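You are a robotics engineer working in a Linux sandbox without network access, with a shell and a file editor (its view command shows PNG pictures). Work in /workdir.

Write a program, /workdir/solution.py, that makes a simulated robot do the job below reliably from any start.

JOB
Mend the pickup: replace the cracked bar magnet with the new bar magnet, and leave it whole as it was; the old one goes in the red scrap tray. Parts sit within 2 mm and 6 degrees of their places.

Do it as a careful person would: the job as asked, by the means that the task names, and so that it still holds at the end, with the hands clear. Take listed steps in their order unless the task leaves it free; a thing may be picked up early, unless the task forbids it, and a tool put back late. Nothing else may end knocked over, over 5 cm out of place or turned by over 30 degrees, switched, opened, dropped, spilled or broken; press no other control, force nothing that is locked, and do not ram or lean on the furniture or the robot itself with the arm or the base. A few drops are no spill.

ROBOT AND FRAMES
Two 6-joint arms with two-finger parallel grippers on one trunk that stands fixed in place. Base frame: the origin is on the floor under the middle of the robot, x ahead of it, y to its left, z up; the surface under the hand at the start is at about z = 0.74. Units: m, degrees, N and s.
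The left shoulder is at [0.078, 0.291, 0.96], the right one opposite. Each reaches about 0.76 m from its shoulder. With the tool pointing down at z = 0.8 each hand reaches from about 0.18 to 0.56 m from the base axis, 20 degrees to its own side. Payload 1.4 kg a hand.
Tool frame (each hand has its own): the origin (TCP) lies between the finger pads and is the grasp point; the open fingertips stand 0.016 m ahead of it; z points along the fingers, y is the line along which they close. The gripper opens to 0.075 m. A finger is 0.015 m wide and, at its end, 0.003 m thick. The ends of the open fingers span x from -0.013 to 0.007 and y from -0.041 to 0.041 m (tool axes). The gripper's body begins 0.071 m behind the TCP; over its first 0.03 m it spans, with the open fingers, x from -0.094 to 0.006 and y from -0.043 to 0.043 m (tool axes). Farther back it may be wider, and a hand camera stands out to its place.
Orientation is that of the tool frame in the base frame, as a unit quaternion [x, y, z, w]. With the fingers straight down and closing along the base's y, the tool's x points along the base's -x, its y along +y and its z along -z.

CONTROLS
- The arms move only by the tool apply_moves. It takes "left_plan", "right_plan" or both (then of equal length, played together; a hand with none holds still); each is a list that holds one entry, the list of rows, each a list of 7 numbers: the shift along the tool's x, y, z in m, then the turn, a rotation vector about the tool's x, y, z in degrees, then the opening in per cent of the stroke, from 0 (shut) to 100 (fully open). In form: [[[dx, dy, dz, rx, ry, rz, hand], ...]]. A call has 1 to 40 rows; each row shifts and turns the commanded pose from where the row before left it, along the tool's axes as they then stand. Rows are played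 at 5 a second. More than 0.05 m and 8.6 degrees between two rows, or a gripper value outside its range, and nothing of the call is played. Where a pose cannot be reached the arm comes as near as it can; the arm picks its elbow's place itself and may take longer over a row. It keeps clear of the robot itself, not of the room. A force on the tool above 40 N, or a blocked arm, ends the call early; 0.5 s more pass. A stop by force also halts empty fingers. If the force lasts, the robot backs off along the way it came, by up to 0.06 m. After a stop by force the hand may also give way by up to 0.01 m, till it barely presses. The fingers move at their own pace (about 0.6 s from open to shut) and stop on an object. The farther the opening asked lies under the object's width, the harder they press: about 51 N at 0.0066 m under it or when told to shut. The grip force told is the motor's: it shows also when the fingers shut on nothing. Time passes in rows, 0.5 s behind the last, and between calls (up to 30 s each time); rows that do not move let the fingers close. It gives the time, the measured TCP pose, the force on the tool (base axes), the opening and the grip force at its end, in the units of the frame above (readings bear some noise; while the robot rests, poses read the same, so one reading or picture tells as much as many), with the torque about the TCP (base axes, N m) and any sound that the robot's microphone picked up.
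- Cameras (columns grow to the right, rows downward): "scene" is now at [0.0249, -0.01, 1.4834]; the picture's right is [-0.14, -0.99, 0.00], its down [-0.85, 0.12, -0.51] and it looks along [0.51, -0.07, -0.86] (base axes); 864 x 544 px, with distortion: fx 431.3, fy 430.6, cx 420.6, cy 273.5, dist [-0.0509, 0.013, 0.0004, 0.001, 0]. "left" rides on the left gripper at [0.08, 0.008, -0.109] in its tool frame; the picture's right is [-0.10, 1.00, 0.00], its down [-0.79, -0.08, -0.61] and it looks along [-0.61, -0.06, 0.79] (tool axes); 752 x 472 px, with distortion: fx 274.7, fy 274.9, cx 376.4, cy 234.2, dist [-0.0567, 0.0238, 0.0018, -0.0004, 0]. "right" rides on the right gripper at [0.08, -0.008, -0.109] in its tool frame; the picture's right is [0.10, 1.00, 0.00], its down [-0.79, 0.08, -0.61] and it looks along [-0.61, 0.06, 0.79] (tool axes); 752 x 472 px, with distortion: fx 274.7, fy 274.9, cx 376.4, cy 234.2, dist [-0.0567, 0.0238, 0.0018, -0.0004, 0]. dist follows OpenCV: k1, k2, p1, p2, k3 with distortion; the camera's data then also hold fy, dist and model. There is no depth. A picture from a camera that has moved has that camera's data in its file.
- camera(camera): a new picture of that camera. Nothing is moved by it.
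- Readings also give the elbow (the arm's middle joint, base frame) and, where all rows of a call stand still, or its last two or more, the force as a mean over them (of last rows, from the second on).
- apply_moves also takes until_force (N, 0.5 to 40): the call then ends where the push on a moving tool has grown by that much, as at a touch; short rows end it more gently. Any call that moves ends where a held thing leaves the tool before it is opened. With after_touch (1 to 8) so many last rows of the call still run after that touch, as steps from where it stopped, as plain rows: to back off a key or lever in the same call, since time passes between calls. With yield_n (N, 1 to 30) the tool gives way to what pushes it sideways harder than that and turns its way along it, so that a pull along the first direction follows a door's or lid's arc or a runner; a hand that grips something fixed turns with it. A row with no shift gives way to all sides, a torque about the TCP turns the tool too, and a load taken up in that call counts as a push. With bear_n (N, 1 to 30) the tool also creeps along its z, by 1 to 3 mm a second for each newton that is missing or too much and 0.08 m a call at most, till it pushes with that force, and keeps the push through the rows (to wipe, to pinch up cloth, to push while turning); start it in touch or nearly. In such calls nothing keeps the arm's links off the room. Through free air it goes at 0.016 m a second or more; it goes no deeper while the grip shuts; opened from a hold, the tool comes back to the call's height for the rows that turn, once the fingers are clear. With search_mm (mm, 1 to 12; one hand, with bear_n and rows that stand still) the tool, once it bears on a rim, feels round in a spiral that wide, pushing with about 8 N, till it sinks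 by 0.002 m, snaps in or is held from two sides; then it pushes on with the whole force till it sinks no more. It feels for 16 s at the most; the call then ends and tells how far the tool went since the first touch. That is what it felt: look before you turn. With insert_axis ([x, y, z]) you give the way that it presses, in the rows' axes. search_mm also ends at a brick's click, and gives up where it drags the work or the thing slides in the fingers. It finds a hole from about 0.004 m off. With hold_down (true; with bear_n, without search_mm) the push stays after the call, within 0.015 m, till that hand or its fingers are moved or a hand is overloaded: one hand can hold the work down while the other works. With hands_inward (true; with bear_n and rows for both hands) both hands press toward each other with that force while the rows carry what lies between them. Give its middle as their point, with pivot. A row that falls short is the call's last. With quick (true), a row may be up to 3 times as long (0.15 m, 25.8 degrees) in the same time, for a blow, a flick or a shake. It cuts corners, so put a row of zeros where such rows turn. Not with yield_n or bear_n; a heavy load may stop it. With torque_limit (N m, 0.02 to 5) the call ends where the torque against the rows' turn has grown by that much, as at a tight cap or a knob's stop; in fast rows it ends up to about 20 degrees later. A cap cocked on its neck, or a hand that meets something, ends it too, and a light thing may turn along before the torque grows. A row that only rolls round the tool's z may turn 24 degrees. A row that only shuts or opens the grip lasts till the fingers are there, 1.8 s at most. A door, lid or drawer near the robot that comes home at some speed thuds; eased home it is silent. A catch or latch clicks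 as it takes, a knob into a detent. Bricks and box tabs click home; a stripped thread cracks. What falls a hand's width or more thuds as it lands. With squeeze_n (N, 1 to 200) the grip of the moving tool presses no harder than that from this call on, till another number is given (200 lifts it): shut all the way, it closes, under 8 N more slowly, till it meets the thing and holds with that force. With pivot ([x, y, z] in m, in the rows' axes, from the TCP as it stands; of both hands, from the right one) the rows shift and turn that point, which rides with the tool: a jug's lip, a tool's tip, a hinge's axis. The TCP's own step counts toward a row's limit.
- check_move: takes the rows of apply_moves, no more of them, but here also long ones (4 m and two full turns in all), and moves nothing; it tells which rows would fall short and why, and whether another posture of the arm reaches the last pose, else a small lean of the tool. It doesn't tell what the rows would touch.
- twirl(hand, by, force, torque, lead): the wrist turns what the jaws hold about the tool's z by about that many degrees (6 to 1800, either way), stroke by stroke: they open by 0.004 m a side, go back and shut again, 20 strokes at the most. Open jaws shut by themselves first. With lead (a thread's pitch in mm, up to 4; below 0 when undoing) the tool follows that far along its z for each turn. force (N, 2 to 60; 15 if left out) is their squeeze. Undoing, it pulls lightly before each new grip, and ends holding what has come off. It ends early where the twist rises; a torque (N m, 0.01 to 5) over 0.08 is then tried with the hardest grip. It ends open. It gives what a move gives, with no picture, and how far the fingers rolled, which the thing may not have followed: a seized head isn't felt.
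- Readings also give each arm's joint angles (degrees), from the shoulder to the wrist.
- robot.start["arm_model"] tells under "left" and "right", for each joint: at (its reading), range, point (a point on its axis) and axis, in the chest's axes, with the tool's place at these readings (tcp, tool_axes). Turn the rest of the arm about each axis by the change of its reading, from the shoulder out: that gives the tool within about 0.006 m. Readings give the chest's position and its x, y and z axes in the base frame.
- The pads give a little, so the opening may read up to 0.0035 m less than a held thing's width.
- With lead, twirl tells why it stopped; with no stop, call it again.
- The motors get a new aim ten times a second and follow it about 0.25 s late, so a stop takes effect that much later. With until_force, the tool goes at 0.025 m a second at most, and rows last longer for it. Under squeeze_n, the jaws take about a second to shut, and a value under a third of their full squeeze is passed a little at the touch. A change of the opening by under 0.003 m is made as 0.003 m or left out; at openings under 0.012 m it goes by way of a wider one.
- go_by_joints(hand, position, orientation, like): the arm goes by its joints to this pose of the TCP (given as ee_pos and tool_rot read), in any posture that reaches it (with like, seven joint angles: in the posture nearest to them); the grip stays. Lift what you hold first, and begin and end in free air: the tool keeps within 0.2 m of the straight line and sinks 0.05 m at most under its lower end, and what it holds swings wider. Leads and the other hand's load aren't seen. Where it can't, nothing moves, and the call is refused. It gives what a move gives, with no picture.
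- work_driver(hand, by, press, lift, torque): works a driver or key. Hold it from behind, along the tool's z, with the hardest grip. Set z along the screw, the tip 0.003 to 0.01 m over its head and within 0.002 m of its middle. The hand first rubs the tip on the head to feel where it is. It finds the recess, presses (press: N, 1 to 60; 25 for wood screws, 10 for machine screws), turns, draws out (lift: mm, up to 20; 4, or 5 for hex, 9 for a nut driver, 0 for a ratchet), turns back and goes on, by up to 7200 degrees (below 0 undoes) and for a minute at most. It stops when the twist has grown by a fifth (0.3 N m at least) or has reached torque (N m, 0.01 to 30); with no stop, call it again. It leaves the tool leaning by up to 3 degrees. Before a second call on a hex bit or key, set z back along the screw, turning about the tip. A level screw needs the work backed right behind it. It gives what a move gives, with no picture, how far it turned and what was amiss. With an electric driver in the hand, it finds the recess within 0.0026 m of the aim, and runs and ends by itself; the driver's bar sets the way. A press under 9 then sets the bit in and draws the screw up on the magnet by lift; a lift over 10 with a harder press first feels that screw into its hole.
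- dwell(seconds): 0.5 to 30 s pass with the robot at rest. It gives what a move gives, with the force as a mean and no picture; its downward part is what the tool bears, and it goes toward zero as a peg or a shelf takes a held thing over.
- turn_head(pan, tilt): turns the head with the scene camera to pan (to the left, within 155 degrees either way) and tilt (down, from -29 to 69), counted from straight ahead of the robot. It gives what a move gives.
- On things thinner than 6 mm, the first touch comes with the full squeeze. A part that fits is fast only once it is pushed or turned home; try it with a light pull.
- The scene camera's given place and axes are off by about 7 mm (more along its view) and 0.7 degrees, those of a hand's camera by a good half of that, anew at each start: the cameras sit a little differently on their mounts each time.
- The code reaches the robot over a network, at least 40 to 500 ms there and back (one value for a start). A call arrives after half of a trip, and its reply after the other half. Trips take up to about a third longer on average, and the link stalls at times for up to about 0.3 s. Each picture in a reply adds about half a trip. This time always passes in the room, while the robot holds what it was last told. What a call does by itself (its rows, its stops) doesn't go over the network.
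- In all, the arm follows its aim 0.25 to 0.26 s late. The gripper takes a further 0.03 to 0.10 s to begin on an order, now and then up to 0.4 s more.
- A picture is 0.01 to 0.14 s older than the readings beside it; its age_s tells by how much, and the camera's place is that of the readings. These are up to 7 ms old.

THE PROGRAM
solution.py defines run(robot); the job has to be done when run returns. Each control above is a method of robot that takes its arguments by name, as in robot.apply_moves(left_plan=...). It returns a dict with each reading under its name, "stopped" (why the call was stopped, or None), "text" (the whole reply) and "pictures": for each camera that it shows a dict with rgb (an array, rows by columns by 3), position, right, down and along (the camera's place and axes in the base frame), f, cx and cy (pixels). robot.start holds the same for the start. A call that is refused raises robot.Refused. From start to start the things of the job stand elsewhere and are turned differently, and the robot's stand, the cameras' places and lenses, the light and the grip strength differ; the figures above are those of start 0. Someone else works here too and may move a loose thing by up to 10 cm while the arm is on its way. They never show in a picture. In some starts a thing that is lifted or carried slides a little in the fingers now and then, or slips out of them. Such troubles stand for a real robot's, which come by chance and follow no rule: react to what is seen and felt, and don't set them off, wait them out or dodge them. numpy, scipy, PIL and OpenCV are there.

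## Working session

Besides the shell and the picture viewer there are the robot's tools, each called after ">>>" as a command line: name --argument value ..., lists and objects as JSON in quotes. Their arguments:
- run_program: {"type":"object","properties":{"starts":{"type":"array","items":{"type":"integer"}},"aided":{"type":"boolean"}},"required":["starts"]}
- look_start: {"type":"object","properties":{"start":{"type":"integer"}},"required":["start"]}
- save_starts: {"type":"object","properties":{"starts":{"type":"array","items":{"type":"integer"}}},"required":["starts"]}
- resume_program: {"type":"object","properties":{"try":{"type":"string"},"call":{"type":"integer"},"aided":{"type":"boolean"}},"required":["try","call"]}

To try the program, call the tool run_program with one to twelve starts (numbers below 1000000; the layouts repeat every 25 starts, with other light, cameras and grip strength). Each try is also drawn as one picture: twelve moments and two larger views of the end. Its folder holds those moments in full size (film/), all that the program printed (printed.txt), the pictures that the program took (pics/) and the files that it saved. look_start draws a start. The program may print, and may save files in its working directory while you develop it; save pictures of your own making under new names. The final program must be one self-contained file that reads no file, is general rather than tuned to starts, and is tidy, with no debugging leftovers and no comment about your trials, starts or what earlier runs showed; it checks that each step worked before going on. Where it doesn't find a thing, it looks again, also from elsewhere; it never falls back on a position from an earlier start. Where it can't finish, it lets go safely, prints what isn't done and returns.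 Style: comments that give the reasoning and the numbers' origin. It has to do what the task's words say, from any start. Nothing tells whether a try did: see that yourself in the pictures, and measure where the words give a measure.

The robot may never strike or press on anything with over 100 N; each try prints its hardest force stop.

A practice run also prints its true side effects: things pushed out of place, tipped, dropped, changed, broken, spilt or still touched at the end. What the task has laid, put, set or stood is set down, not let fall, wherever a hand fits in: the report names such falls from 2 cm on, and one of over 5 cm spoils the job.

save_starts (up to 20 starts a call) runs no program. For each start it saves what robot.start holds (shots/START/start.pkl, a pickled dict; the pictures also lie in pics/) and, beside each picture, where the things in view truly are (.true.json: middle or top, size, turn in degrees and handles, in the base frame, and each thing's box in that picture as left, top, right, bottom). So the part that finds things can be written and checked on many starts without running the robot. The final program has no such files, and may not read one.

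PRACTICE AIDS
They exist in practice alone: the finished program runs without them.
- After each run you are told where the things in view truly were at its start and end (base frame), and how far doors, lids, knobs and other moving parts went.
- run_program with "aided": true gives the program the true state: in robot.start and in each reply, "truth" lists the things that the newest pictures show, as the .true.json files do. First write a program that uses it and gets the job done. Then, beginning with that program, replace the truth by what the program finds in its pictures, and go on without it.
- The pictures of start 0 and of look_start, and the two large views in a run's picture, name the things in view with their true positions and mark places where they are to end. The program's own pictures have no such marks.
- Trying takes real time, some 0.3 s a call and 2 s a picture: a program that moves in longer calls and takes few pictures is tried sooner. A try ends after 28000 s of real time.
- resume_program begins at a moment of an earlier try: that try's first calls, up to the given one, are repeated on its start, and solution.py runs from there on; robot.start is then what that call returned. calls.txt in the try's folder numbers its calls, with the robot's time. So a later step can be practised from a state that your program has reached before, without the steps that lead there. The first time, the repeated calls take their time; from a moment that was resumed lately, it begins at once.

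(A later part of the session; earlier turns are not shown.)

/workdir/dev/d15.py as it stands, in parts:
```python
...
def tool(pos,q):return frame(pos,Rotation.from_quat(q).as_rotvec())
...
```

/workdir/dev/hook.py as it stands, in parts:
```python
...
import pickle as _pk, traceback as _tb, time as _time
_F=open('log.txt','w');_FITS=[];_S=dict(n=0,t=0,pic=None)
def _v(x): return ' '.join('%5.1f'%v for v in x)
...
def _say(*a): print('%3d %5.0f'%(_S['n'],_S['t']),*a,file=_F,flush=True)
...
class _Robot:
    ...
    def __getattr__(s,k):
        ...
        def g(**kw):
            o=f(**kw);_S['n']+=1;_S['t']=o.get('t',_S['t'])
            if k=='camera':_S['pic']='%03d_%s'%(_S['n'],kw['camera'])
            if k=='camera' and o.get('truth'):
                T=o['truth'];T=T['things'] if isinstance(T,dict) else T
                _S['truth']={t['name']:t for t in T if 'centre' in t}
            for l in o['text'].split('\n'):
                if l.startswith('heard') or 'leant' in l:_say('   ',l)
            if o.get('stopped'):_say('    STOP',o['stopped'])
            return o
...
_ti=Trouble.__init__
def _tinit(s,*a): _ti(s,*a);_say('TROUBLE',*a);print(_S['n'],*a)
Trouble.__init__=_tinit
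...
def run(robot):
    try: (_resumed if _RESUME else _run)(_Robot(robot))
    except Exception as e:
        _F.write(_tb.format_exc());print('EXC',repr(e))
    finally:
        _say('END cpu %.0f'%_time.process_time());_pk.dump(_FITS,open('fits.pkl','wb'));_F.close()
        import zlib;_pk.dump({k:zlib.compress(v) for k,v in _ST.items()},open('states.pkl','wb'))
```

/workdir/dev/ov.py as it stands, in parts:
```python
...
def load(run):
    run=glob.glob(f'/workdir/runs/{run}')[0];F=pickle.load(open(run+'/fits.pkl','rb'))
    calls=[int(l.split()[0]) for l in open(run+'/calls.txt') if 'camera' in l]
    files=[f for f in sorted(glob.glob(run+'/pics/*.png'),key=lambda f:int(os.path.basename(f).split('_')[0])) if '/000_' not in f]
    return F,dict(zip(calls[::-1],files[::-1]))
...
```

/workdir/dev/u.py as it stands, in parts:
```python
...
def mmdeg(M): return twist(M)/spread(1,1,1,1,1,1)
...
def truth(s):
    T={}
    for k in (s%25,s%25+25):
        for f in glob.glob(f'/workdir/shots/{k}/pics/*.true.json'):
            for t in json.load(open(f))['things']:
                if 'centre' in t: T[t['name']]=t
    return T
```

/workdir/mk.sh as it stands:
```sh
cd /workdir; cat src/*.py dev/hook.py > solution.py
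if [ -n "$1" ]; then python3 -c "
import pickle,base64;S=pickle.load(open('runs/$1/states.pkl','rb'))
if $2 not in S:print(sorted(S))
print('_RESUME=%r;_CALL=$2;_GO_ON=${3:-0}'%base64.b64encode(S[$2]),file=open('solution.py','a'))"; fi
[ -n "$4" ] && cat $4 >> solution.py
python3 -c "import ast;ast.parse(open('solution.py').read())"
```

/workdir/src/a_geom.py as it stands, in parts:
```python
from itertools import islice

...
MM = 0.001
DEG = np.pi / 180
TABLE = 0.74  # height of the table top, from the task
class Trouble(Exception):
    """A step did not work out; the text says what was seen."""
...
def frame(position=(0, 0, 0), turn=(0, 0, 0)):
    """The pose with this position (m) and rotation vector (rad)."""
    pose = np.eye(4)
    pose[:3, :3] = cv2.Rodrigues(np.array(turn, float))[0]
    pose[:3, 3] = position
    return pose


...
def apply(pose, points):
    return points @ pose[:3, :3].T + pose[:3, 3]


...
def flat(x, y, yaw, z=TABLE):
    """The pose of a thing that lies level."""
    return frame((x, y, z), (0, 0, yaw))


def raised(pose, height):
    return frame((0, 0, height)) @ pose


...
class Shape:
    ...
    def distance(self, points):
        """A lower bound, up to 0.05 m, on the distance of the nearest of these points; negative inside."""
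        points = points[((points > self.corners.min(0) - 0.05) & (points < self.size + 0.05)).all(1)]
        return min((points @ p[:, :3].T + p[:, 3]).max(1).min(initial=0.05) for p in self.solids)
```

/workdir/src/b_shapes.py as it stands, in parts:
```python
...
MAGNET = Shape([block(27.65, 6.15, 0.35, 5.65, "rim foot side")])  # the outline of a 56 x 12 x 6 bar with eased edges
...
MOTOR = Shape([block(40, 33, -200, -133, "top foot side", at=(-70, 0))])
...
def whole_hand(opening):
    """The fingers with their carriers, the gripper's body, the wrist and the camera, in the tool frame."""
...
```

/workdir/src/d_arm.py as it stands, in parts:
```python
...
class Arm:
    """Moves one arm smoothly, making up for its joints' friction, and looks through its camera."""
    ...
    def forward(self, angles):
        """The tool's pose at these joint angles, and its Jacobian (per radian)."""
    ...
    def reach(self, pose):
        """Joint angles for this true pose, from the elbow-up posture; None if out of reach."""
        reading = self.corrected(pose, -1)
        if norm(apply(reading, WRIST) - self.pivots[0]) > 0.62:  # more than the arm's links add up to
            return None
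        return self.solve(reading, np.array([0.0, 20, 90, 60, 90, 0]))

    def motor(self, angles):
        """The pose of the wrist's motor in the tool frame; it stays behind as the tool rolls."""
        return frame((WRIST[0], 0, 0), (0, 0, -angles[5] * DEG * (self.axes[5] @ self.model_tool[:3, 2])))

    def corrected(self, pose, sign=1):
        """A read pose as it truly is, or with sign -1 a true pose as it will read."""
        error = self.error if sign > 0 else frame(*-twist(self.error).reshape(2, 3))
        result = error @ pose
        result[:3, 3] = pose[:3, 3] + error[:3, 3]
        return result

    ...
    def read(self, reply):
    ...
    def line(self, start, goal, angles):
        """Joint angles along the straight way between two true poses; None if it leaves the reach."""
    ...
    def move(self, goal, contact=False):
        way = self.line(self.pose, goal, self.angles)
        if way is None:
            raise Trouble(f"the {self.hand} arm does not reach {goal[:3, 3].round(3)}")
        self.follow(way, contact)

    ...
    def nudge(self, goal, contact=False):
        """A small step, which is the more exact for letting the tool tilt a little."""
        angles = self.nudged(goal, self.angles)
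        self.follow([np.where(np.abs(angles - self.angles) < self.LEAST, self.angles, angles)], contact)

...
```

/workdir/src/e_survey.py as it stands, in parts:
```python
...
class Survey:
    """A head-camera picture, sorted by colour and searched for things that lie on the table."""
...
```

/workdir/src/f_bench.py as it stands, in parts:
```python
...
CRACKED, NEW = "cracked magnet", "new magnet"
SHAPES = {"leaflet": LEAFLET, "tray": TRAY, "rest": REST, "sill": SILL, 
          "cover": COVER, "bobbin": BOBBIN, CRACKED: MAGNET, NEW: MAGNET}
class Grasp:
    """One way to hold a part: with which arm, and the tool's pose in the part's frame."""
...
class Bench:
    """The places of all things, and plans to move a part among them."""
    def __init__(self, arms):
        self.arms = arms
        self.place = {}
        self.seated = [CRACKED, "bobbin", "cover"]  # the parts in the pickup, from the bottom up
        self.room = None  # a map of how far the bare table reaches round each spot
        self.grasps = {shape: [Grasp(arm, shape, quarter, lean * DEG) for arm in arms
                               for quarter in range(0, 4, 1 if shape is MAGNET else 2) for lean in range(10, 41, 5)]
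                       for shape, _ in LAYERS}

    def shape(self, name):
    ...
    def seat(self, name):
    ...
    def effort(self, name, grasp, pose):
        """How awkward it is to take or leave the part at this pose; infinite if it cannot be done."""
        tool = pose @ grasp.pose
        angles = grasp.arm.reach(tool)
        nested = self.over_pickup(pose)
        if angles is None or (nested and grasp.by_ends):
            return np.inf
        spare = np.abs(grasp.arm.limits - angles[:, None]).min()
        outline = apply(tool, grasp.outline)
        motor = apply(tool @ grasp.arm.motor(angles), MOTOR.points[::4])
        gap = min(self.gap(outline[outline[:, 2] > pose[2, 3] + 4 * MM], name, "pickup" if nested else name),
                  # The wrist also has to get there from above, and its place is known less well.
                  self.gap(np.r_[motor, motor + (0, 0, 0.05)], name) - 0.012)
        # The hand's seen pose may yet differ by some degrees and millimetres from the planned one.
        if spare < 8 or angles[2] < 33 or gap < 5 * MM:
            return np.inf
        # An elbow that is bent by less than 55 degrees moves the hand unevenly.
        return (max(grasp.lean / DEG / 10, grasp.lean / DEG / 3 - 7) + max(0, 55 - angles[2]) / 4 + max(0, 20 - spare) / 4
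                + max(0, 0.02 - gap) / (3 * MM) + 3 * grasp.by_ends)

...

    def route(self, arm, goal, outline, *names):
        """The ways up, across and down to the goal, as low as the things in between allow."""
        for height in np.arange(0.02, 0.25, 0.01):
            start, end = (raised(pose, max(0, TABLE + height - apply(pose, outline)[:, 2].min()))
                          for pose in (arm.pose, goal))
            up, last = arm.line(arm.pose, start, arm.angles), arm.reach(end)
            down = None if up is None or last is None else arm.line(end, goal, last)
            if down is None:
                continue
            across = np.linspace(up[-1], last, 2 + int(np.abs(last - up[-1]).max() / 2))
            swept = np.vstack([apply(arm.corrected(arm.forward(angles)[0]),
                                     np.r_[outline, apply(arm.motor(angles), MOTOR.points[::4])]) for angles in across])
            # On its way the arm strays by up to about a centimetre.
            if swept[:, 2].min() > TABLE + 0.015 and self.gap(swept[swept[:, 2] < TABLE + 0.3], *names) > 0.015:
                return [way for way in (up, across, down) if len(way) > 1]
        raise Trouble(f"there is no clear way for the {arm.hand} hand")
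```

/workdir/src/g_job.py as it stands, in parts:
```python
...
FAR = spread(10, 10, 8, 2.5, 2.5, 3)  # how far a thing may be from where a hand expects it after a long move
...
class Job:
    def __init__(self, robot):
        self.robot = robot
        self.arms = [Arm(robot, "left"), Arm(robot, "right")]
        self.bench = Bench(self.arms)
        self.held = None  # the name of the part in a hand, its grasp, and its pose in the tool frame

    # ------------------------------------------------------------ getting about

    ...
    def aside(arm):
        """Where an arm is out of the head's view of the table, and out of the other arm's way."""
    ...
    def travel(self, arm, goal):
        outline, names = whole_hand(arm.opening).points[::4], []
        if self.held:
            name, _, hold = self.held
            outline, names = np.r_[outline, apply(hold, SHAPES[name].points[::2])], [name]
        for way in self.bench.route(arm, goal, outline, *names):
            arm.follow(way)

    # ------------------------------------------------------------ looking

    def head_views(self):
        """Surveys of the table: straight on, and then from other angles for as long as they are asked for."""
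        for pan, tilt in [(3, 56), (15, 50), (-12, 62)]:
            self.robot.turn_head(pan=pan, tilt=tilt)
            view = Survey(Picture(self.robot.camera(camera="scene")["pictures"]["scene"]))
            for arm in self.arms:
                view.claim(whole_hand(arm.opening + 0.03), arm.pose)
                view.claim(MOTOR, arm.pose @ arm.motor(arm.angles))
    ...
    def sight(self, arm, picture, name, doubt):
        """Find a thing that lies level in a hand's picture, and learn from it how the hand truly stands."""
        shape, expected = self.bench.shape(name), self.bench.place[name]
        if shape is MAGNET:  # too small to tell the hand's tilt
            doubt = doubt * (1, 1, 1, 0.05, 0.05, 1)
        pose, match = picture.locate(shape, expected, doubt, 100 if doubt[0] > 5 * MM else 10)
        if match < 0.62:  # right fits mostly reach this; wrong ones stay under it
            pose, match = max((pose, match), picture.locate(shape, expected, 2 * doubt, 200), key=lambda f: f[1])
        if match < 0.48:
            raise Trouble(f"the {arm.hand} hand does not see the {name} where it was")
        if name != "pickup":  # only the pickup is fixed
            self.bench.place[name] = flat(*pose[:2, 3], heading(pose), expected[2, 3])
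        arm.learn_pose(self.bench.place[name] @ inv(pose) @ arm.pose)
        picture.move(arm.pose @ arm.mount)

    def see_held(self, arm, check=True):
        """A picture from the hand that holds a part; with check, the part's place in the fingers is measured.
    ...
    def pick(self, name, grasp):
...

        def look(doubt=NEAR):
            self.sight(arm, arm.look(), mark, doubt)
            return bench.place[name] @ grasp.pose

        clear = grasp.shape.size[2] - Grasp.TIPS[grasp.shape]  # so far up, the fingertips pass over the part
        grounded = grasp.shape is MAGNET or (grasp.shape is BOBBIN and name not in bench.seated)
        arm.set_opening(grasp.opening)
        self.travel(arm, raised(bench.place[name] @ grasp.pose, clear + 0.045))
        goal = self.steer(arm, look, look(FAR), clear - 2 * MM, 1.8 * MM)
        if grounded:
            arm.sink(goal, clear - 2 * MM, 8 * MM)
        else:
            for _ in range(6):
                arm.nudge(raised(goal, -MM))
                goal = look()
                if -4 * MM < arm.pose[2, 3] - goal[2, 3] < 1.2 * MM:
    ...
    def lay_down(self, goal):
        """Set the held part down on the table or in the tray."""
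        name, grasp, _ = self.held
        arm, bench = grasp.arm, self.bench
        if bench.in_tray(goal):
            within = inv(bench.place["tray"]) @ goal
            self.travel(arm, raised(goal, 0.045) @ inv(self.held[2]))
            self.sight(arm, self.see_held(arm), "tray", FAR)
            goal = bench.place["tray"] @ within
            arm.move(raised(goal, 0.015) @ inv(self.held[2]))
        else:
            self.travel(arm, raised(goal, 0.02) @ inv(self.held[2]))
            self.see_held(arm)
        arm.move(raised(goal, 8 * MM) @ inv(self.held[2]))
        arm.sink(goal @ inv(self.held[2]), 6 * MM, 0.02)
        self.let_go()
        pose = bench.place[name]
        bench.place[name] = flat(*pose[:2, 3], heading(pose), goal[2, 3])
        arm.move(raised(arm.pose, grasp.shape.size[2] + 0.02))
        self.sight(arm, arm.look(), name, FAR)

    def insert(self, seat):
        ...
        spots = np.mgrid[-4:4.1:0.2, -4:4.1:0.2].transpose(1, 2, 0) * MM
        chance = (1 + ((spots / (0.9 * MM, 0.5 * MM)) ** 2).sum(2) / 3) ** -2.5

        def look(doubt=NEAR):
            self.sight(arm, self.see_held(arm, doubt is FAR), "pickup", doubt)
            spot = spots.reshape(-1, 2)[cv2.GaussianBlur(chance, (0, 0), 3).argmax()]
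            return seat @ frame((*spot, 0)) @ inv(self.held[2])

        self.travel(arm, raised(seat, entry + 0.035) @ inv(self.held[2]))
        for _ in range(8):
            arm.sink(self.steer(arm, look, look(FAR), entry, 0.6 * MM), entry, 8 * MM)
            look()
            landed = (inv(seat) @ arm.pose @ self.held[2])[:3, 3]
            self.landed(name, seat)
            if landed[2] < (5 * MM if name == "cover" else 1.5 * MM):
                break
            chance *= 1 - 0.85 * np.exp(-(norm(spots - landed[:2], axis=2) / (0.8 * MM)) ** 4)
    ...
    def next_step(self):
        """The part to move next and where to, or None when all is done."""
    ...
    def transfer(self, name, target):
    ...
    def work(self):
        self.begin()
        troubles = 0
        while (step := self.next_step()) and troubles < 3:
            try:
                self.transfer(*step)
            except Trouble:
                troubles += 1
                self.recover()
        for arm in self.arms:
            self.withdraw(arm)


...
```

```bash
cd /workdir && grep -a 'see bobbin' runs/038_start2/log.txt | cut -c1-70 | head -14; python3 dev/ov.py 038_start2 3 4 163:310,90,440,260 169:305,110,435,290 178:305,110,435,290
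```

```text
163   312       see bobbin  0.71   1.4  -0.4  -2.3   0.6   1.6   0.1
176   334       see bobbin  0.55  -1.5   0.1  -0.0   0.0   0.7  -0.0
```

View /workdir/pics/m1.png

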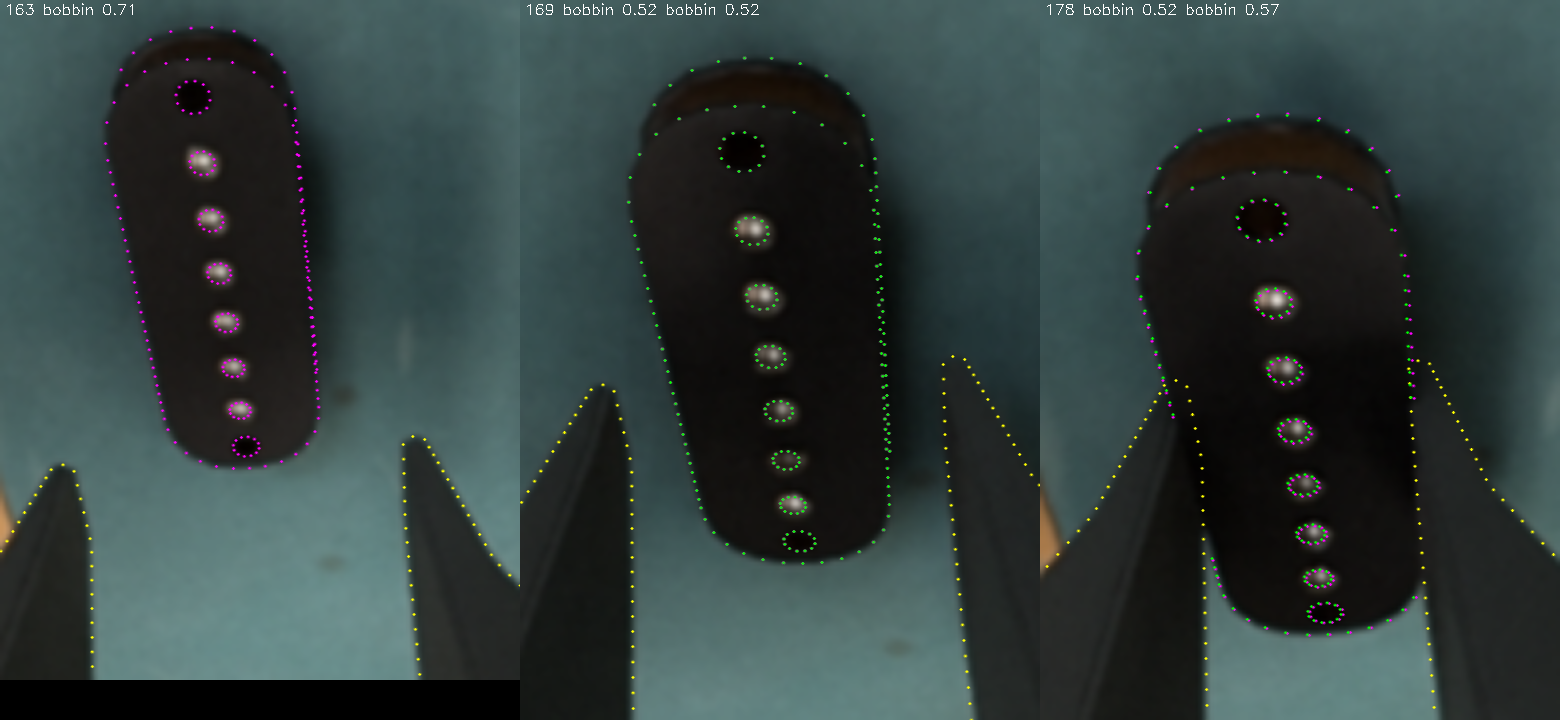

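```bash
cd /workdir && python3 - <<'EOF'
def sub(f,a,b):
    s=open(f).read();assert s.count(a)==1,(f,a,s.count(a));open(f,'w').write(s.replace(a,b))
s=open('src/f_bench.py').read();i=s.index("    def route(")
open('src/f_bench.py','w').write(s[:i]+'''    def route(self, arm, goal, outline, *names):
        """The ways up, across and down to the goal, as low as the things in between allow.

        The way across may bow toward the robot, to keep the wrist off the sill."""
        best, widest = None, 2 * MM
        for height in np.arange(0.02, 0.2, 0.01):
            start, end = (raised(pose, max(0, TABLE + height - apply(pose, outline)[:, 2].min()))
                          for pose in (arm.pose, goal))
            up, last = arm.line(arm.pose, start, arm.angles), arm.reach(end)
            down = None if up is None or last is None else arm.line(end, goal, last)
            if down is None:
                continue
            straight = np.linspace(up[-1], last, 4 + int(np.abs(last - up[-1]).max() / 2))
            bow = np.sin(np.linspace(0, np.pi, len(straight)))[:, None] * (0, -5, 8, -3, 0, 0)
            for across in (straight, straight + bow):
                swept = np.vstack([apply(arm.corrected(arm.forward(angles)[0]),
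                                         np.r_[outline, apply(arm.motor(angles), MOTOR.points[::4])])
                                   for angles in across])
                gap = min(swept[:, 2].min() - TABLE, self.gap(swept[swept[:, 2] < TABLE + 0.3], *names))
                if gap > widest:
                    best, widest = [way for way in (up, across, down) if len(way) > 1], gap + 0.5 * MM
                if gap > 0.015:  # on its way the arm strays by up to about a centimetre
                    return best
        if best is None:
            raise Trouble(f"there is no clear way for the {arm.hand} hand")
        return best

''')
EOF
cat > dev/p2.py <<'EOF'
# kinematic dry run of the whole job
exec(open('/workdir/dev/u.py').read())
class Rb: pass
r=Rb();r.start=pickle.load(open('shots/0/start.pkl','rb'))
arms=[Arm(r,'left'),Arm(r,'right')];B=Bench(arms)
N={'pickup cover':'pickup','pickup leaflet':'leaflet','red scrap tray':'tray','magnet rest':'rest','new bar magnet':NEW}
J=Job.__new__(Job);J.bench=B;J.arms=arms;low=[1,1,'']
def follow(a,way,contact=False):
    for q in list(way)[::2]+[way[-1]]:
        P=a.forward(q)[0];pts=apply(P,np.r_[H,apply(a.motor(q),MOTOR.points[::4])])
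        for k,n in enumerate(('sill','leaflet')):
            if n in B.place:low[k]=min(low[k],SHAPES[n].distance(apply(inv(B.place[n]),pts)))
    a.angles=np.array(way[-1]);a.reading=a.forward(a.angles)[0]
H=whole_hand(.03).points[::4]
Arm.follow=follow;Arm.sink=lambda a,g,e,d:a.nudge(g);Arm.relax=lambda a:0
def so(a,o,**k):a.opening=o or J.g.width
Arm.set_opening=so
class P:
    def locate(s,sh,e,*a):return e,1
Arm.look=lambda a:P();Job.sight=lambda *a:0;Job.see_held=lambda *a:0;Job.press_home=lambda *a:0
rng=np.random.default_rng(1)
for s in map(int,sys.argv[1:]) if sys.argv[1:] else range(25):
    T=truth(s);B.seated=[CRACKED,'bobbin','cover'];B.place={N[n]:flat(*t['centre'][:2],t['yaw']*DEG) for n,t in T.items() if n in N}
    if 'leaflet' in B.place:B.place['leaflet']=B.place['leaflet']@frame((0,-.0765,0))
    B.place['sill']=B.place['pickup'];J.held=None;J.oriented=set()
    for n in B.seated:B.place[n]=B.seat(n)
    c=np.indices(Survey.SIZE).reshape(2,-1).T*Survey.CELL+Survey.ORIGIN;q=apply(inv(B.place['pickup']),np.c_[c,0*c[:,0]])
    B.room=np.minimum(np.minimum(q[:,1]+.19,.3-q[:,1]),.5-np.abs(q[:,0]-.1)).reshape(Survey.SIZE).clip(0)
    o='';t0=time.time()
    for a in arms:a.opening=.075;a.follow([a.reach(J.aside(a))])
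    pl=Bench.plan
    def plan(*st):
        global o
        g,G=pl(B,*st);n=st[0];J.g=g
        o+='|%s %s%d%s %.0f+%.0f'%(n[:3],g.arm.hand[0],round(g.lean/DEG),'E'*g.by_ends,B.effort(n,g,B.place[n]),B.effort(n,g,G));return g,G
    B.plan=plan
    for k in range(12):
        st=J.next_step();low[:2]=1,1
        if not st:break
        try:J.transfer(*st)
        except Trouble as e:o+=' TROUBLE %s'%e;break
        o+=''.join(' %s%.0f'%(c,1000*v) for c,v in zip('SL',low) if v<.02)
    print(s,o,'%.0fs'%(time.time()-t0),flush=True)
EOF
(python3 dev/p2.py $(seq 0 12) > /tmp/a.txt 2>&1 &  python3 dev/p2.py $(seq 13 24) > /tmp/b.txt 2>&1; wait); cat /tmp/a.txt /tmp/b.txt
```

```text
0 |cov l10 1+1|bob l10 1+1|cra l10 1+1|cra r30 3+4|new l10 1+1|bob l10 1+1|cov l10 1+1 13s
1 |cov l10 1+1|bob l10 1+1|cra l10 1+1|cra r30 3+4|new l15 5+1 S15|bob l10 1+1|cov l10 1+1 13s
2 |cov l20 3+2|bob l20 2+2|cra l20 2+2|cra r30 3+4|new l20 2+2|bob l20 2+2|cov l20 2+3 11s
3 |cov l20 3+2|bob l20 2+2|cra l20 2+2|cra r30 3+4|new l20 2+2|bob l20 2+2|cov l20 2+3 12s
4 |cov l10 1+1|bob l10 1+1|cra l10 1+1|cra r30 3+4|new l10 1+1|bob l10 1+1|cov l10 1+1 12s
5 |cov l10 1+1|bob l10 1+1|cra l10 1+1|cra r30 3+4|new l10 1+1|bob l10 1+1|cov l10 1+1 12s
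6 |cov l10 1+1|bob l10 1+1|cra l10 1+1|cra r30 3+4|new l10 1+1|bob l10 1+1|cov l10 1+1 13s
7 |cov l10 1+1|bob l10 1+1|cra l10 1+1|cra r30 3+4|new l25 5+2|bob l10 1+1|cov l10 1+1 12s
8 |cov l10 1+1|bob l10 1+1|cra l10 1+1|cra r30 3+4|new l10 4+1|bob l10 1+1|cov l10 1+1 12s
9 |cov l10 1+1|bob l10 1+1|cra l10 1+1|cra r30 3+4|new r30 5+3 S17|new l10 1+1|bob l10 1+1|cov l10 1+1 17s
10 |cov l20 3+2|bob l20 2+2|cra l20 2+2|cra r30 3+4|new l20 2+2|bob l20 2+2|cov l20 2+3 12s
11 |cov l10 1+1|bob l10 1+1|cra l10 1+1|cra r30 3+4|new l10 1+1|bob l10 1+1|cov l10 1+1 14s
12 |cov l10 1+1|bob l10 1+1|cra l10 1+1|cra r30 3+4|new l25 4+2|bob l10 1+1|cov l10 1+1 12s
13 |cov l10 1+1|bob l10 1+1|cra l10 1+1|cra r30 3+4|new l10 1+1|bob l10 1+1|cov l10 1+1 12s
14 |cov l10 1+1|bob l10 1+1|cra l10 1+1|cra r30 3+4|new l10 1+1|bob l10 1+1|cov l10 1+1 15s
15 |cov l20 3+2|bob l20 2+2|cra l20 2+2|cra r30 3+4|new l20 2+2|bob l20 2+2|cov l20 2+3 11s
16 |cov l10 1+1|bob l10 1+1|cra l10 1+1|cra r30 3+4|new l10 1+1|bob l10 1+1|cov l10 1+1 13s
17 |cov l10 1+1|bob l10 1+1|cra l10 1+1|cra r30 3+4 TROUBLE neither hand can bring the new magnet to the pickup 16s
18 |cov l10 1+1|bob l10 1+1|cra l10 1+1|cra r30 3+4|new r20 3+2 S16|new l10 1+1|bob l10 1+1|cov l10 1+1 19s
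19 |cov l15 2+1|bob l15 2+1|cra r30 3+4 S18|new l15 1+2|bob l15 1+2|cov l15 1+2 5s
20 |cov l10 1+1|bob l10 1+1|cra l10 1+1|cra r30 3+4|new l10 1+1|bob l10 1+1|cov l10 1+1 12s
21 |cov l30 3+3|bob l30 3+3|cra l30 3+3|cra r10 1+2|new l30 3+3|bob l30 3+3|cov l30 3+3 11s
22 |cov l30 3+3|bob l30 3+3|cra l30 3+3|cra r10 1+1|new r25E 8+6 S20|new l30 3+3|bob l30 3+3|cov l30 3+3 18s
23 |cov l30 3+3|bob l30 3+3|cra l30 3+3|cra r10 1+1|new l30 4+3|bob l30 3+3|cov l30 3+3 13s
24 |cov l10 1+1|bob l10 1+1|cra l10 1+1|cra r40 6+10|new l10 1+1|bob l10 1+1|cov l10 1+1 15s
```

```bash
cd /workdir && cat > dev/p3.py <<'EOF'
exec(open('/workdir/dev/u.py').read())
class Rb: pass
r=Rb();r.start=pickle.load(open('shots/0/start.pkl','rb'))
arms=[Arm(r,'left'),Arm(r,'right')];B=Bench(arms)
N={'pickup cover':'pickup','pickup leaflet':'leaflet','red scrap tray':'tray','magnet rest':'rest','new bar magnet':NEW}
T=truth(int(sys.argv[1]));B.seated=[];B.place={N[n]:flat(*t['centre'][:2],t['yaw']*DEG) for n,t in T.items() if n in N}
B.place['leaflet']=B.place['leaflet']@frame((0,-.0765,0));B.place['sill']=B.place['pickup']
print({n:mmdeg(p)[[0,1,5]].round().tolist() for n,p in B.place.items()})
for a in arms:
  for q in range(4):
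    for lean in (-10,0,10,20,30,40,50,60):
        g=Grasp(a,MAGNET,q,lean*DEG);tool=B.place[NEW]@g.pose;an=a.reach(tool)
        if an is None:continue
        o=apply(tool,g.outline);m=apply(tool@a.motor(an),MOTOR.points[::4])
        G={n:round(1000*s.distance(apply(inv(B.place[n]),o[o[:,2]>TABLE+.004]))) for n in B.place if n!=NEW for s in [B.shape(n)]}
        print(a.hand[0],q,lean,'elbow %.0f spare %.0f'%(an[2],np.abs(a.limits-an[:,None]).min()),{k:v for k,v in G.items() if v<20},'motor %.0f'%(1000*B.gap(np.r_[m,m+(0,0,.05)],NEW)))
EOF
python3 dev/p3.py 17
```

```text
{'new magnet': [569.0, 17.0, 85.0], 'pickup': [495.0, 180.0, -90.0], 'rest': [425.0, 10.0, -90.0], 'tray': [505.0, -110.0, -90.0], 'leaflet': [596.0, 283.0, -90.0], 'sill': [495.0, 180.0, -90.0]}
l 2 50 elbow 35 spare 33 {'leaflet': -17} motor -22
l 2 60 elbow 44 spare 30 {'leaflet': -16} motor -34
l 3 30 elbow 55 spare 51 {'leaflet': 17} motor -10
l 3 40 elbow 74 spare 59 {'rest': 14, 'tray': 18, 'leaflet': 17} motor 6
l 3 50 elbow 87 spare 62 {'rest': -1, 'tray': 18, 'leaflet': 18} motor 42
l 3 60 elbow 97 spare 59 {'pickup': 19, 'rest': 1, 'tray': 11, 'leaflet': 18} motor 50
r 0 40 elbow 36 spare 34 {'tray': 0, 'sill': -1} motor -12
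r 0 50 elbow 53 spare 45 {'tray': 1, 'sill': 4} motor -12
r 0 60 elbow 64 spare 37 {'tray': 1, 'sill': 10} motor -12
r 3 30 elbow 30 spare 28 {'leaflet': 17} motor 6
r 3 40 elbow 58 spare 51 {'rest': 14, 'tray': 18, 'leaflet': 17} motor 16
r 3 50 elbow 72 spare 56 {'rest': -1, 'tray': 18, 'leaflet': 18} motor 42
r 3 60 elbow 83 spare 50 {'pickup': 19, 'rest': 1, 'tray': 11, 'leaflet': 18} motor 50
```

```bash
cd /workdir && python3 - <<'EOF'
def sub(f,a,b):
    s=open(f).read();assert s.count(a)==1,(f,a,s.count(a));open(f,'w').write(s.replace(a,b))
sub('src/f_bench.py',"range(10, 41, 5)","range(10, 46, 5)")
sub('src/f_bench.py',"gap < 5 * MM:","gap < 3 * MM:")
sub('src/a_geom.py',"from itertools import islice","from contextlib import suppress\nfrom itertools import islice")
sub('src/g_job.py',"""and its pose in the tool frame
""","""and its pose in the tool frame
        self.sighted = set()  # which arm has seen which thing from close by
""")
sub('src/g_job.py',"""    # ------------------------------------------------------------ looking
""","""    def approach(self, arm, goal):
        \"\"\"Travel; on a first visit to the pickup or the tray, stop short and learn how the hand stands there.\"\"\"
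        mark = min(("pickup", "tray"), key=lambda name: norm((self.bench.place[name] - goal)[:2, 3]))
        lookout = frame(0.2 * (self.aside(arm) - goal)[:3, 3]) @ goal
        if (arm.hand, mark) not in self.sighted and norm((self.bench.place[mark] - goal)[:2, 3]) < 0.05:
            self.travel(arm, lookout)
            self.sight(arm, self.see_held(arm) if self.held else arm.look(), mark, 1.5 * FAR)
        self.travel(arm, goal)

    # ------------------------------------------------------------ looking
""")
sub('src/g_job.py',"""        if name != "pickup":  # only the pickup is fixed
""","""        # The pickup is fixed, and the tray is taken to be unless it is farther off than a hand can be.
        if name != "pickup" and (name != "tray" or norm((pose - expected)[:2, 3]) > 0.03):
""")
sub('src/g_job.py',"""        picture.move(arm.pose @ arm.mount)
""","""        picture.move(arm.pose @ arm.mount)
        self.sighted.add((arm.hand, name))
""")
sub('src/g_job.py',"self.travel(arm, raised(bench.place[name] @ grasp.pose","self.approach(arm, raised(bench.place[name] @ grasp.pose")
sub('src/g_job.py',"self.travel(arm, raised(goal, 0.045)","self.approach(arm, raised(goal, 0.045)")
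sub('src/g_job.py',"self.travel(arm, raised(seat, entry + 0.035)","self.approach(arm, raised(seat, entry + 0.035)")
sub('src/a_geom.py',"from contextlib import suppress\n","")
sub('src/g_job.py',"troubles < 3","troubles < 4")
sub('dev/p2.py',"J.oriented=set()","J.sighted=set()")
sub('dev/p2.py',"Job.sight=lambda *a:0","Job.sight=lambda J,a,p,n,d:J.sighted.add((a.hand,n))")
sub('dev/hook.py',"""            if k=='camera' and o.get('truth'):
                T=o['truth'];T=T['things'] if isinstance(T,dict) else T
                _S['truth']={t['name']:t for t in T if 'centre' in t}""","""            if k=='camera' and o.get('truth'):
                T=o['truth'];T=T['things'] if isinstance(T,dict) else T
                _S['truth']={t['name']:t for t in T if 'centre' in t};_TR[_S['n']]=_S['truth']""")
sub('dev/hook.py',"_FITS=[];","_FITS=[];_TR={};")
sub('dev/hook.py',"_F.close()","_F.close();_pk.dump(_TR,open('truth.pkl','wb'))")
sub('dev/hook.py',"_say('TROUBLE',*a);print(_S['n'],*a)","_say('TROUBLE',*a);print(_S['n'],str(a[0])[:70])")
EOF
(python3 dev/p2.py 0 2 17 > /tmp/a.txt 2>&1 &  python3 dev/p2.py 19 21 24 > /tmp/b.txt 2>&1; wait); cat /tmp/a.txt /tmp/b.txt; sh mk.sh
```

```text
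0 |cov l10 1+1|bob l10 1+1|cra l10 1+1|cra r30 3+4|new l10 1+1|bob l10 1+1|cov l10 1+1 14s
2 |cov l20 3+2|bob l20 2+2|cra l20 2+2|cra r30 3+4|new l20 2+2|bob l20 2+2|cov l20 2+3 12s
17 |cov l10 1+1|bob l10 1+1|cra l10 1+1|cra r30 3+4|new r40E 15+9 S15|new l10 1+1|bob l10 1+1|cov l10 1+1 18s
19 |cov l15 2+1|bob l15 2+1|cra r30 3+4 S17|new l15 1+2|bob l15 1+2|cov l15 1+2 6s
21 |cov l30 3+3|bob l30 3+3|cra l30 3+3|cra r10 1+2|new l30 3+3|bob l30 3+3|cov l30 3+3 13s
24 |cov l10 1+1|bob l10 1+1|cra l10 1+1|cra r40 6+10|new l10 1+1|bob l10 1+1|cov l10 1+1 19s
```

>>> run_program --starts '[0,1,3,4,5,6,9,17,19,21,22,24]' --aided true

```text
start 0: the program ran to its end; ended at 404 s after 219 calls; force stops 0; side effects: none; picture: runs/043_start0/film.png
truly, at the start (base frame, m): new bar magnet middle [0.382, 0.03, 0.743], turned 75.0 degrees; wound bobbin middle [0.495, 0.08, 0.782], turned -90.0 degrees; pickup cover middle [0.495, 0.08, 0.779], turned -90.0 degrees; red scrap tray top [0.505, -0.21, 0.744], turned -90.0 degrees; magnet rest middle [0.425, -0.09, 0.744], turned -90.0 degrees; red scrap tray middle [0.505, -0.21, 0.752], turned -90.0 degrees; pickup leaflet middle [0.678, 0.198, 0.873], turned -88.0 degrees
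truly, at the end (base frame, m): wound bobbin middle [0.495, 0.08, 0.782], turned -90.0 degrees; pickup cover middle [0.495, 0.08, 0.779], turned -90.0 degrees; cracked bar magnet middle [0.518, -0.208, 0.747], turned -180.0 degrees; red scrap tray top [0.512, -0.209, 0.744], turned -90.0 degrees; magnet rest middle [0.425, -0.09, 0.744], turned -90.0 degrees; red scrap tray middle [0.512, -0.209, 0.752], turned -90.0 degrees

start 1: the program ran to its end; ended at 515 s after 247 calls; force stops 0; side effects: none; picture: runs/043_start1/film.png
truly, at the start (base frame, m): new bar magnet middle [0.523, 0.129, 0.743], turned 166.0 degrees; wound bobbin middle [0.545, 0.23, 0.782], turned -90.0 degrees; pickup cover middle [0.545, 0.23, 0.779], turned -90.0 degrees; red scrap tray top [0.555, -0.06, 0.744], turned -90.0 degrees; magnet rest middle [0.475, 0.06, 0.744], turned -90.0 degrees; red scrap tray middle [0.555, -0.06, 0.752], turned -90.0 degrees; pickup leaflet middle [0.718, 0.386, 0.873], turned -97.0 degrees
truly, at the end (base frame, m): wound bobbin middle [0.545, 0.23, 0.782], turned -90.0 degrees; pickup cover middle [0.545, 0.23, 0.779], turned -90.0 degrees; cracked bar magnet middle [0.559, -0.057, 0.747], turned 0.0 degrees; red scrap tray top [0.555, -0.06, 0.744], turned -90.0 degrees

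start 3: the program ran to its end; ended at 486 s after 238 calls; force stops 0; side effects: none; picture: runs/043_start3/film.png
truly, at the start (base frame, m): new bar magnet middle [0.404, 0.084, 0.743], turned 59.0 degrees; wound bobbin middle [0.545, 0.13, 0.782], turned -90.0 degrees; pickup cover middle [0.545, 0.13, 0.779], turned -90.0 degrees; red scrap tray top [0.555, -0.16, 0.744], turned -90.0 degrees; magnet rest middle [0.475, -0.04, 0.744], turned -90.0 degrees; red scrap tray middle [0.555, -0.16, 0.752], turned -90.0 degrees; pickup leaflet middle [0.735, 0.264, 0.873], turned -91.0 degrees
truly, at the end (base frame, m): wound bobbin middle [0.545, 0.131, 0.782], turned -90.0 degrees; pickup cover middle [0.545, 0.13, 0.779], turned -90.0 degrees; cracked bar magnet middle [0.563, -0.156, 0.747], turned 1.0 degrees; red scrap tray top [0.556, -0.16, 0.744], turned -90.0 degrees

start 4: the program ran to its end; ended at 648 s after 321 calls; force stops 0; side effects: none; picture: runs/043_start4/film.png
truly, at the start (base frame, m): new bar magnet middle [0.449, 0.122, 0.743], turned 120.0 degrees; wound bobbin middle [0.545, 0.18, 0.782], turned -90.0 degrees; pickup cover middle [0.545, 0.18, 0.779], turned -90.0 degrees; red scrap tray top [0.555, -0.11, 0.744], turned -90.0 degrees; magnet rest middle [0.475, 0.01, 0.744], turned -90.0 degrees; red scrap tray middle [0.555, -0.11, 0.752], turned -90.0 degrees; pickup leaflet middle [0.739, 0.333, 0.873], turned -92.0 degrees
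truly, at the end (base frame, m): wound bobbin middle [0.545, 0.18, 0.782], turned -90.0 degrees; pickup cover middle [0.545, 0.18, 0.779], turned -90.0 degrees; cracked bar magnet middle [0.57, -0.104, 0.747], turned -179.0 degrees; red scrap tray top [0.556, -0.11, 0.744], turned -90.0 degrees

start 5: the program ran to its end; ended at 530 s after 250 calls; force stops 0; side effects: none; picture: runs/043_start5/film.png
truly, at the start (base frame, m): new bar magnet middle [0.401, 0.052, 0.743], turned 112.0 degrees; wound bobbin middle [0.545, 0.18, 0.782], turned -90.0 degrees; pickup cover middle [0.545, 0.18, 0.779], turned -90.0 degrees; red scrap tray top [0.555, -0.11, 0.744], turned -90.0 degrees; magnet rest middle [0.475, 0.01, 0.744], turned -90.0 degrees; red scrap tray middle [0.555, -0.11, 0.752], turned -90.0 degrees; pickup leaflet middle [0.748, 0.276, 0.873], turned -90.0 degrees
truly, at the end (base frame, m): wound bobbin middle [0.546, 0.18, 0.782], turned -90.0 degrees; pickup cover middle [0.545, 0.18, 0.779], turned -90.0 degrees; cracked bar magnet middle [0.568, -0.105, 0.747], turned 1.0 degrees; red scrap tray top [0.556, -0.11, 0.744], turned -90.0 degrees
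54 the bobbin is not in the fingers as it should be

start 6: the program ran to its end; ended at 476 s after 241 calls; force stops 0; side effects: none; picture: runs/043_start6/film.png
truly, at the start (base frame, m): new bar magnet middle [0.35, 0.196, 0.743], turned 58.0 degrees; wound bobbin middle [0.495, 0.18, 0.782], turned -90.0 degrees; pickup cover middle [0.495, 0.18, 0.779], turned -90.0 degrees; red scrap tray top [0.505, -0.11, 0.744], turned -90.0 degrees; magnet rest middle [0.425, 0.01, 0.744], turned -90.0 degrees; red scrap tray middle [0.505, -0.11, 0.752], turned -90.0 degrees; pickup leaflet middle [0.66, 0.283, 0.873], turned -94.0 degrees
truly, at the end (base frame, m): wound bobbin middle [0.494, 0.18, 0.782], turned -90.0 degrees; pickup cover middle [0.495, 0.18, 0.779], turned -89.0 degrees; cracked bar magnet middle [0.496, -0.115, 0.747], turned -4.0 degrees; red scrap tray top [0.505, -0.11, 0.744], turned -90.0 degrees; red scrap tray middle [0.505, -0.11, 0.752], turned -90.0 degrees

start 9: the program ran to its end; ended at 585 s after 273 calls; force stops 0; side effects: none; picture: runs/043_start9/film.png
truly, at the start (base frame, m): new bar magnet middle [0.54, 0.029, 0.743], turned 33.0 degrees; wound bobbin middle [0.495, 0.13, 0.782], turned -90.0 degrees; pickup cover middle [0.495, 0.13, 0.779], turned -90.0 degrees; red scrap tray top [0.505, -0.16, 0.744], turned -90.0 degrees; magnet rest middle [0.425, -0.04, 0.744], turned -90.0 degrees; red scrap tray middle [0.505, -0.16, 0.752], turned -90.0 degrees; pickup leaflet middle [0.684, 0.294, 0.873], turned -92.0 degrees
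truly, at the end (base frame, m): wound bobbin middle [0.495, 0.129, 0.782], turned -90.0 degrees; pickup cover middle [0.495, 0.13, 0.779], turned -90.0 degrees; cracked bar magnet middle [0.517, -0.154, 0.747], turned 1.0 degrees; red scrap tray top [0.505, -0.161, 0.744], turned -90.0 degrees; red scrap tray middle [0.505, -0.161, 0.752], turned -90.0 degrees; magnet rest middle [0.425, -0.04, 0.744], turned -90.0 degrees

start 17: the program ran to its end; ended at 274 s after 106 calls; force stops 0; side effects: none; picture: runs/043_start17/film.png
truly, at the start (base frame, m): new bar magnet middle [0.569, 0.017, 0.743], turned 85.0 degrees; wound bobbin middle [0.495, 0.18, 0.782], turned -90.0 degrees; pickup cover middle [0.495, 0.18, 0.779], turned -90.0 degrees; red scrap tray top [0.505, -0.11, 0.744], turned -90.0 degrees; magnet rest middle [0.425, 0.01, 0.744], turned -90.0 degrees; red scrap tray middle [0.505, -0.11, 0.752], turned -90.0 degrees; pickup leaflet middle [0.673, 0.283, 0.873], turned -90.0 degrees
truly, at the end (base frame, m): new bar magnet middle [0.569, 0.017, 0.743], turned 85.0 degrees; wound bobbin middle [0.479, 0.33, 0.746], turned -90.0 degrees; pickup cover middle [0.398, 0.291, 0.751], turned -90.0 degrees; cracked bar magnet middle [0.512, -0.121, 0.747], turned -46.0 degrees; red scrap tray top [0.505, -0.11, 0.744], turned -90.0 degrees
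96 neither hand can bring the new magnet to the pickup
100 neither hand can bring the new magnet to the pickup
102 neither hand can bring the new magnet to the pickup
104 neither hand can bring the new magnet to the pickup

start 19: the program ran to its end; ended at 561 s after 242 calls; force stops 0; side effects: none; picture: runs/043_start19/film.png
truly, at the start (base frame, m): new bar magnet middle [0.37, -0.021, 0.743], turned -43.0 degrees; wound bobbin middle [0.495, 0.03, 0.782], turned -90.0 degrees; pickup cover middle [0.495, 0.03, 0.779], turned -90.0 degrees; red scrap tray top [0.463, -0.232, 0.744], turned -4.0 degrees; magnet rest middle [0.425, -0.14, 0.744], turned -90.0 degrees; red scrap tray middle [0.463, -0.232, 0.752], turned -4.0 degrees; pickup leaflet middle [0.641, 0.129, 0.873], turned -89.0 degrees
truly, at the end (base frame, m): wound bobbin middle [0.494, 0.03, 0.782], turned -90.0 degrees; pickup cover middle [0.495, 0.03, 0.779], turned -90.0 degrees; cracked bar magnet middle [0.477, -0.233, 0.747], turned 176.0 degrees; red scrap tray top [0.479, -0.234, 0.744], turned -4.0 degrees; red scrap tray middle [0.479, -0.234, 0.752], turned -4.0 degrees; magnet rest middle [0.425, -0.14, 0.744], turned -90.0 degrees
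135 the left hand does not see the bobbin where it was
150 the left hand does not see the bobbin where it was

start 21: the program ran to its end; ended at 476 s after 266 calls; force stops 0; side effects: none; picture: runs/043_start21/film.png
truly, at the start (base frame, m): new bar magnet middle [0.467, 0.058, 0.743], turned -72.0 degrees; wound bobbin middle [0.545, 0.08, 0.782], turned -90.0 degrees; pickup cover middle [0.545, 0.08, 0.779], turned -90.0 degrees; red scrap tray top [0.498, -0.187, 0.744], turned 0.0 degrees; magnet rest middle [0.475, -0.09, 0.744], turned -90.0 degrees; red scrap tray middle [0.498, -0.187, 0.752], turned 0.0 degrees; pickup leaflet middle [0.728, 0.193, 0.873], turned -91.0 degrees
truly, at the end (base frame, m): wound bobbin middle [0.545, 0.08, 0.782], turned -91.0 degrees; pickup cover middle [0.545, 0.08, 0.779], turned -90.0 degrees; cracked bar magnet middle [0.503, -0.185, 0.747], turned 180.0 degrees; red scrap tray top [0.499, -0.187, 0.744], turned 0.0 degrees; red scrap tray middle [0.499, -0.187, 0.752], turned 0.0 degrees; magnet rest middle [0.475, -0.09, 0.744], turned -90.0 degrees
218 the left hand does not see the cover where it was

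start 22: the program ran to its end; ended at 638 s after 317 calls; force stops 0; side effects: none; picture: runs/043_start22/film.png
truly, at the start (base frame, m): new bar magnet middle [0.555, -0.051, 0.743], turned -109.0 degrees; wound bobbin middle [0.545, 0.08, 0.782], turned -90.0 degrees; pickup cover middle [0.545, 0.08, 0.779], turned -90.0 degrees; red scrap tray top [0.486, -0.184, 0.744], turned -10.0 degrees; magnet rest middle [0.475, -0.09, 0.744], turned -90.0 degrees; red scrap tray middle [0.486, -0.184, 0.752], turned -10.0 degrees; pickup leaflet middle [0.698, 0.224, 0.873], turned -91.0 degrees
truly, at the end (base frame, m): wound bobbin middle [0.545, 0.08, 0.782], turned -90.0 degrees; pickup cover middle [0.545, 0.08, 0.779], turned -89.0 degrees; cracked bar magnet middle [0.485, -0.184, 0.747], turned 81.0 degrees; red scrap tray top [0.485, -0.183, 0.744], turned -10.0 degrees; red scrap tray middle [0.485, -0.183, 0.752], turned -10.0 degrees; magnet rest middle [0.475, -0.09, 0.744], turned -90.0 degrees

start 24: the program ran to its end; ended at 109 s after 42 calls; force stops 2, the hardest at 44 N; side effects: soap cover is still touched; picture: runs/043_start24/film.png
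truly, at the start (base frame, m): new bar magnet middle [0.381, 0.037, 0.743], turned -127.0 degrees; wound bobbin middle [0.435, 0.124, 0.782], turned -45.0 degrees; pickup cover middle [0.435, 0.124, 0.779], turned -45.0 degrees; red scrap tray top [0.647, -0.074, 0.744], turned -45.0 degrees; pickup leaflet middle [0.417, 0.378, 0.873], turned -43.0 degrees; magnet rest middle [0.506, -0.046, 0.744], turned -45.0 degrees; red scrap tray middle [0.647, -0.074, 0.752], turned -45.0 degrees
truly, at the end (base frame, m): new bar magnet middle [0.381, 0.037, 0.743], turned -127.0 degrees; wound bobbin middle [0.435, 0.123, 0.782], turned -45.0 degrees; pickup cover middle [0.317, 0.235, 0.754], turned -44.0 degrees; cracked bar magnet middle [0.435, 0.124, 0.773], turned -45.0 degrees; red scrap tray top [0.647, -0.074, 0.744], turned -45.0 degrees; pickup leaflet middle [0.417, 0.378, 0.873], turned -43.0 degrees; magnet rest middle [0.506, -0.046, 0.744], turned -45.0 degrees
32 the left arm stopped: stopped in row 11 (left hand): the force on the 
42 the left arm stopped: stopped in row 10 (left hand): the force on the 
EXC Trouble('the left arm stopped: stopped in row 10 (left hand): the force on the tool passed its limit at 44 N (the readings are from after the stop); the commanded pose is now the measured one')
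```

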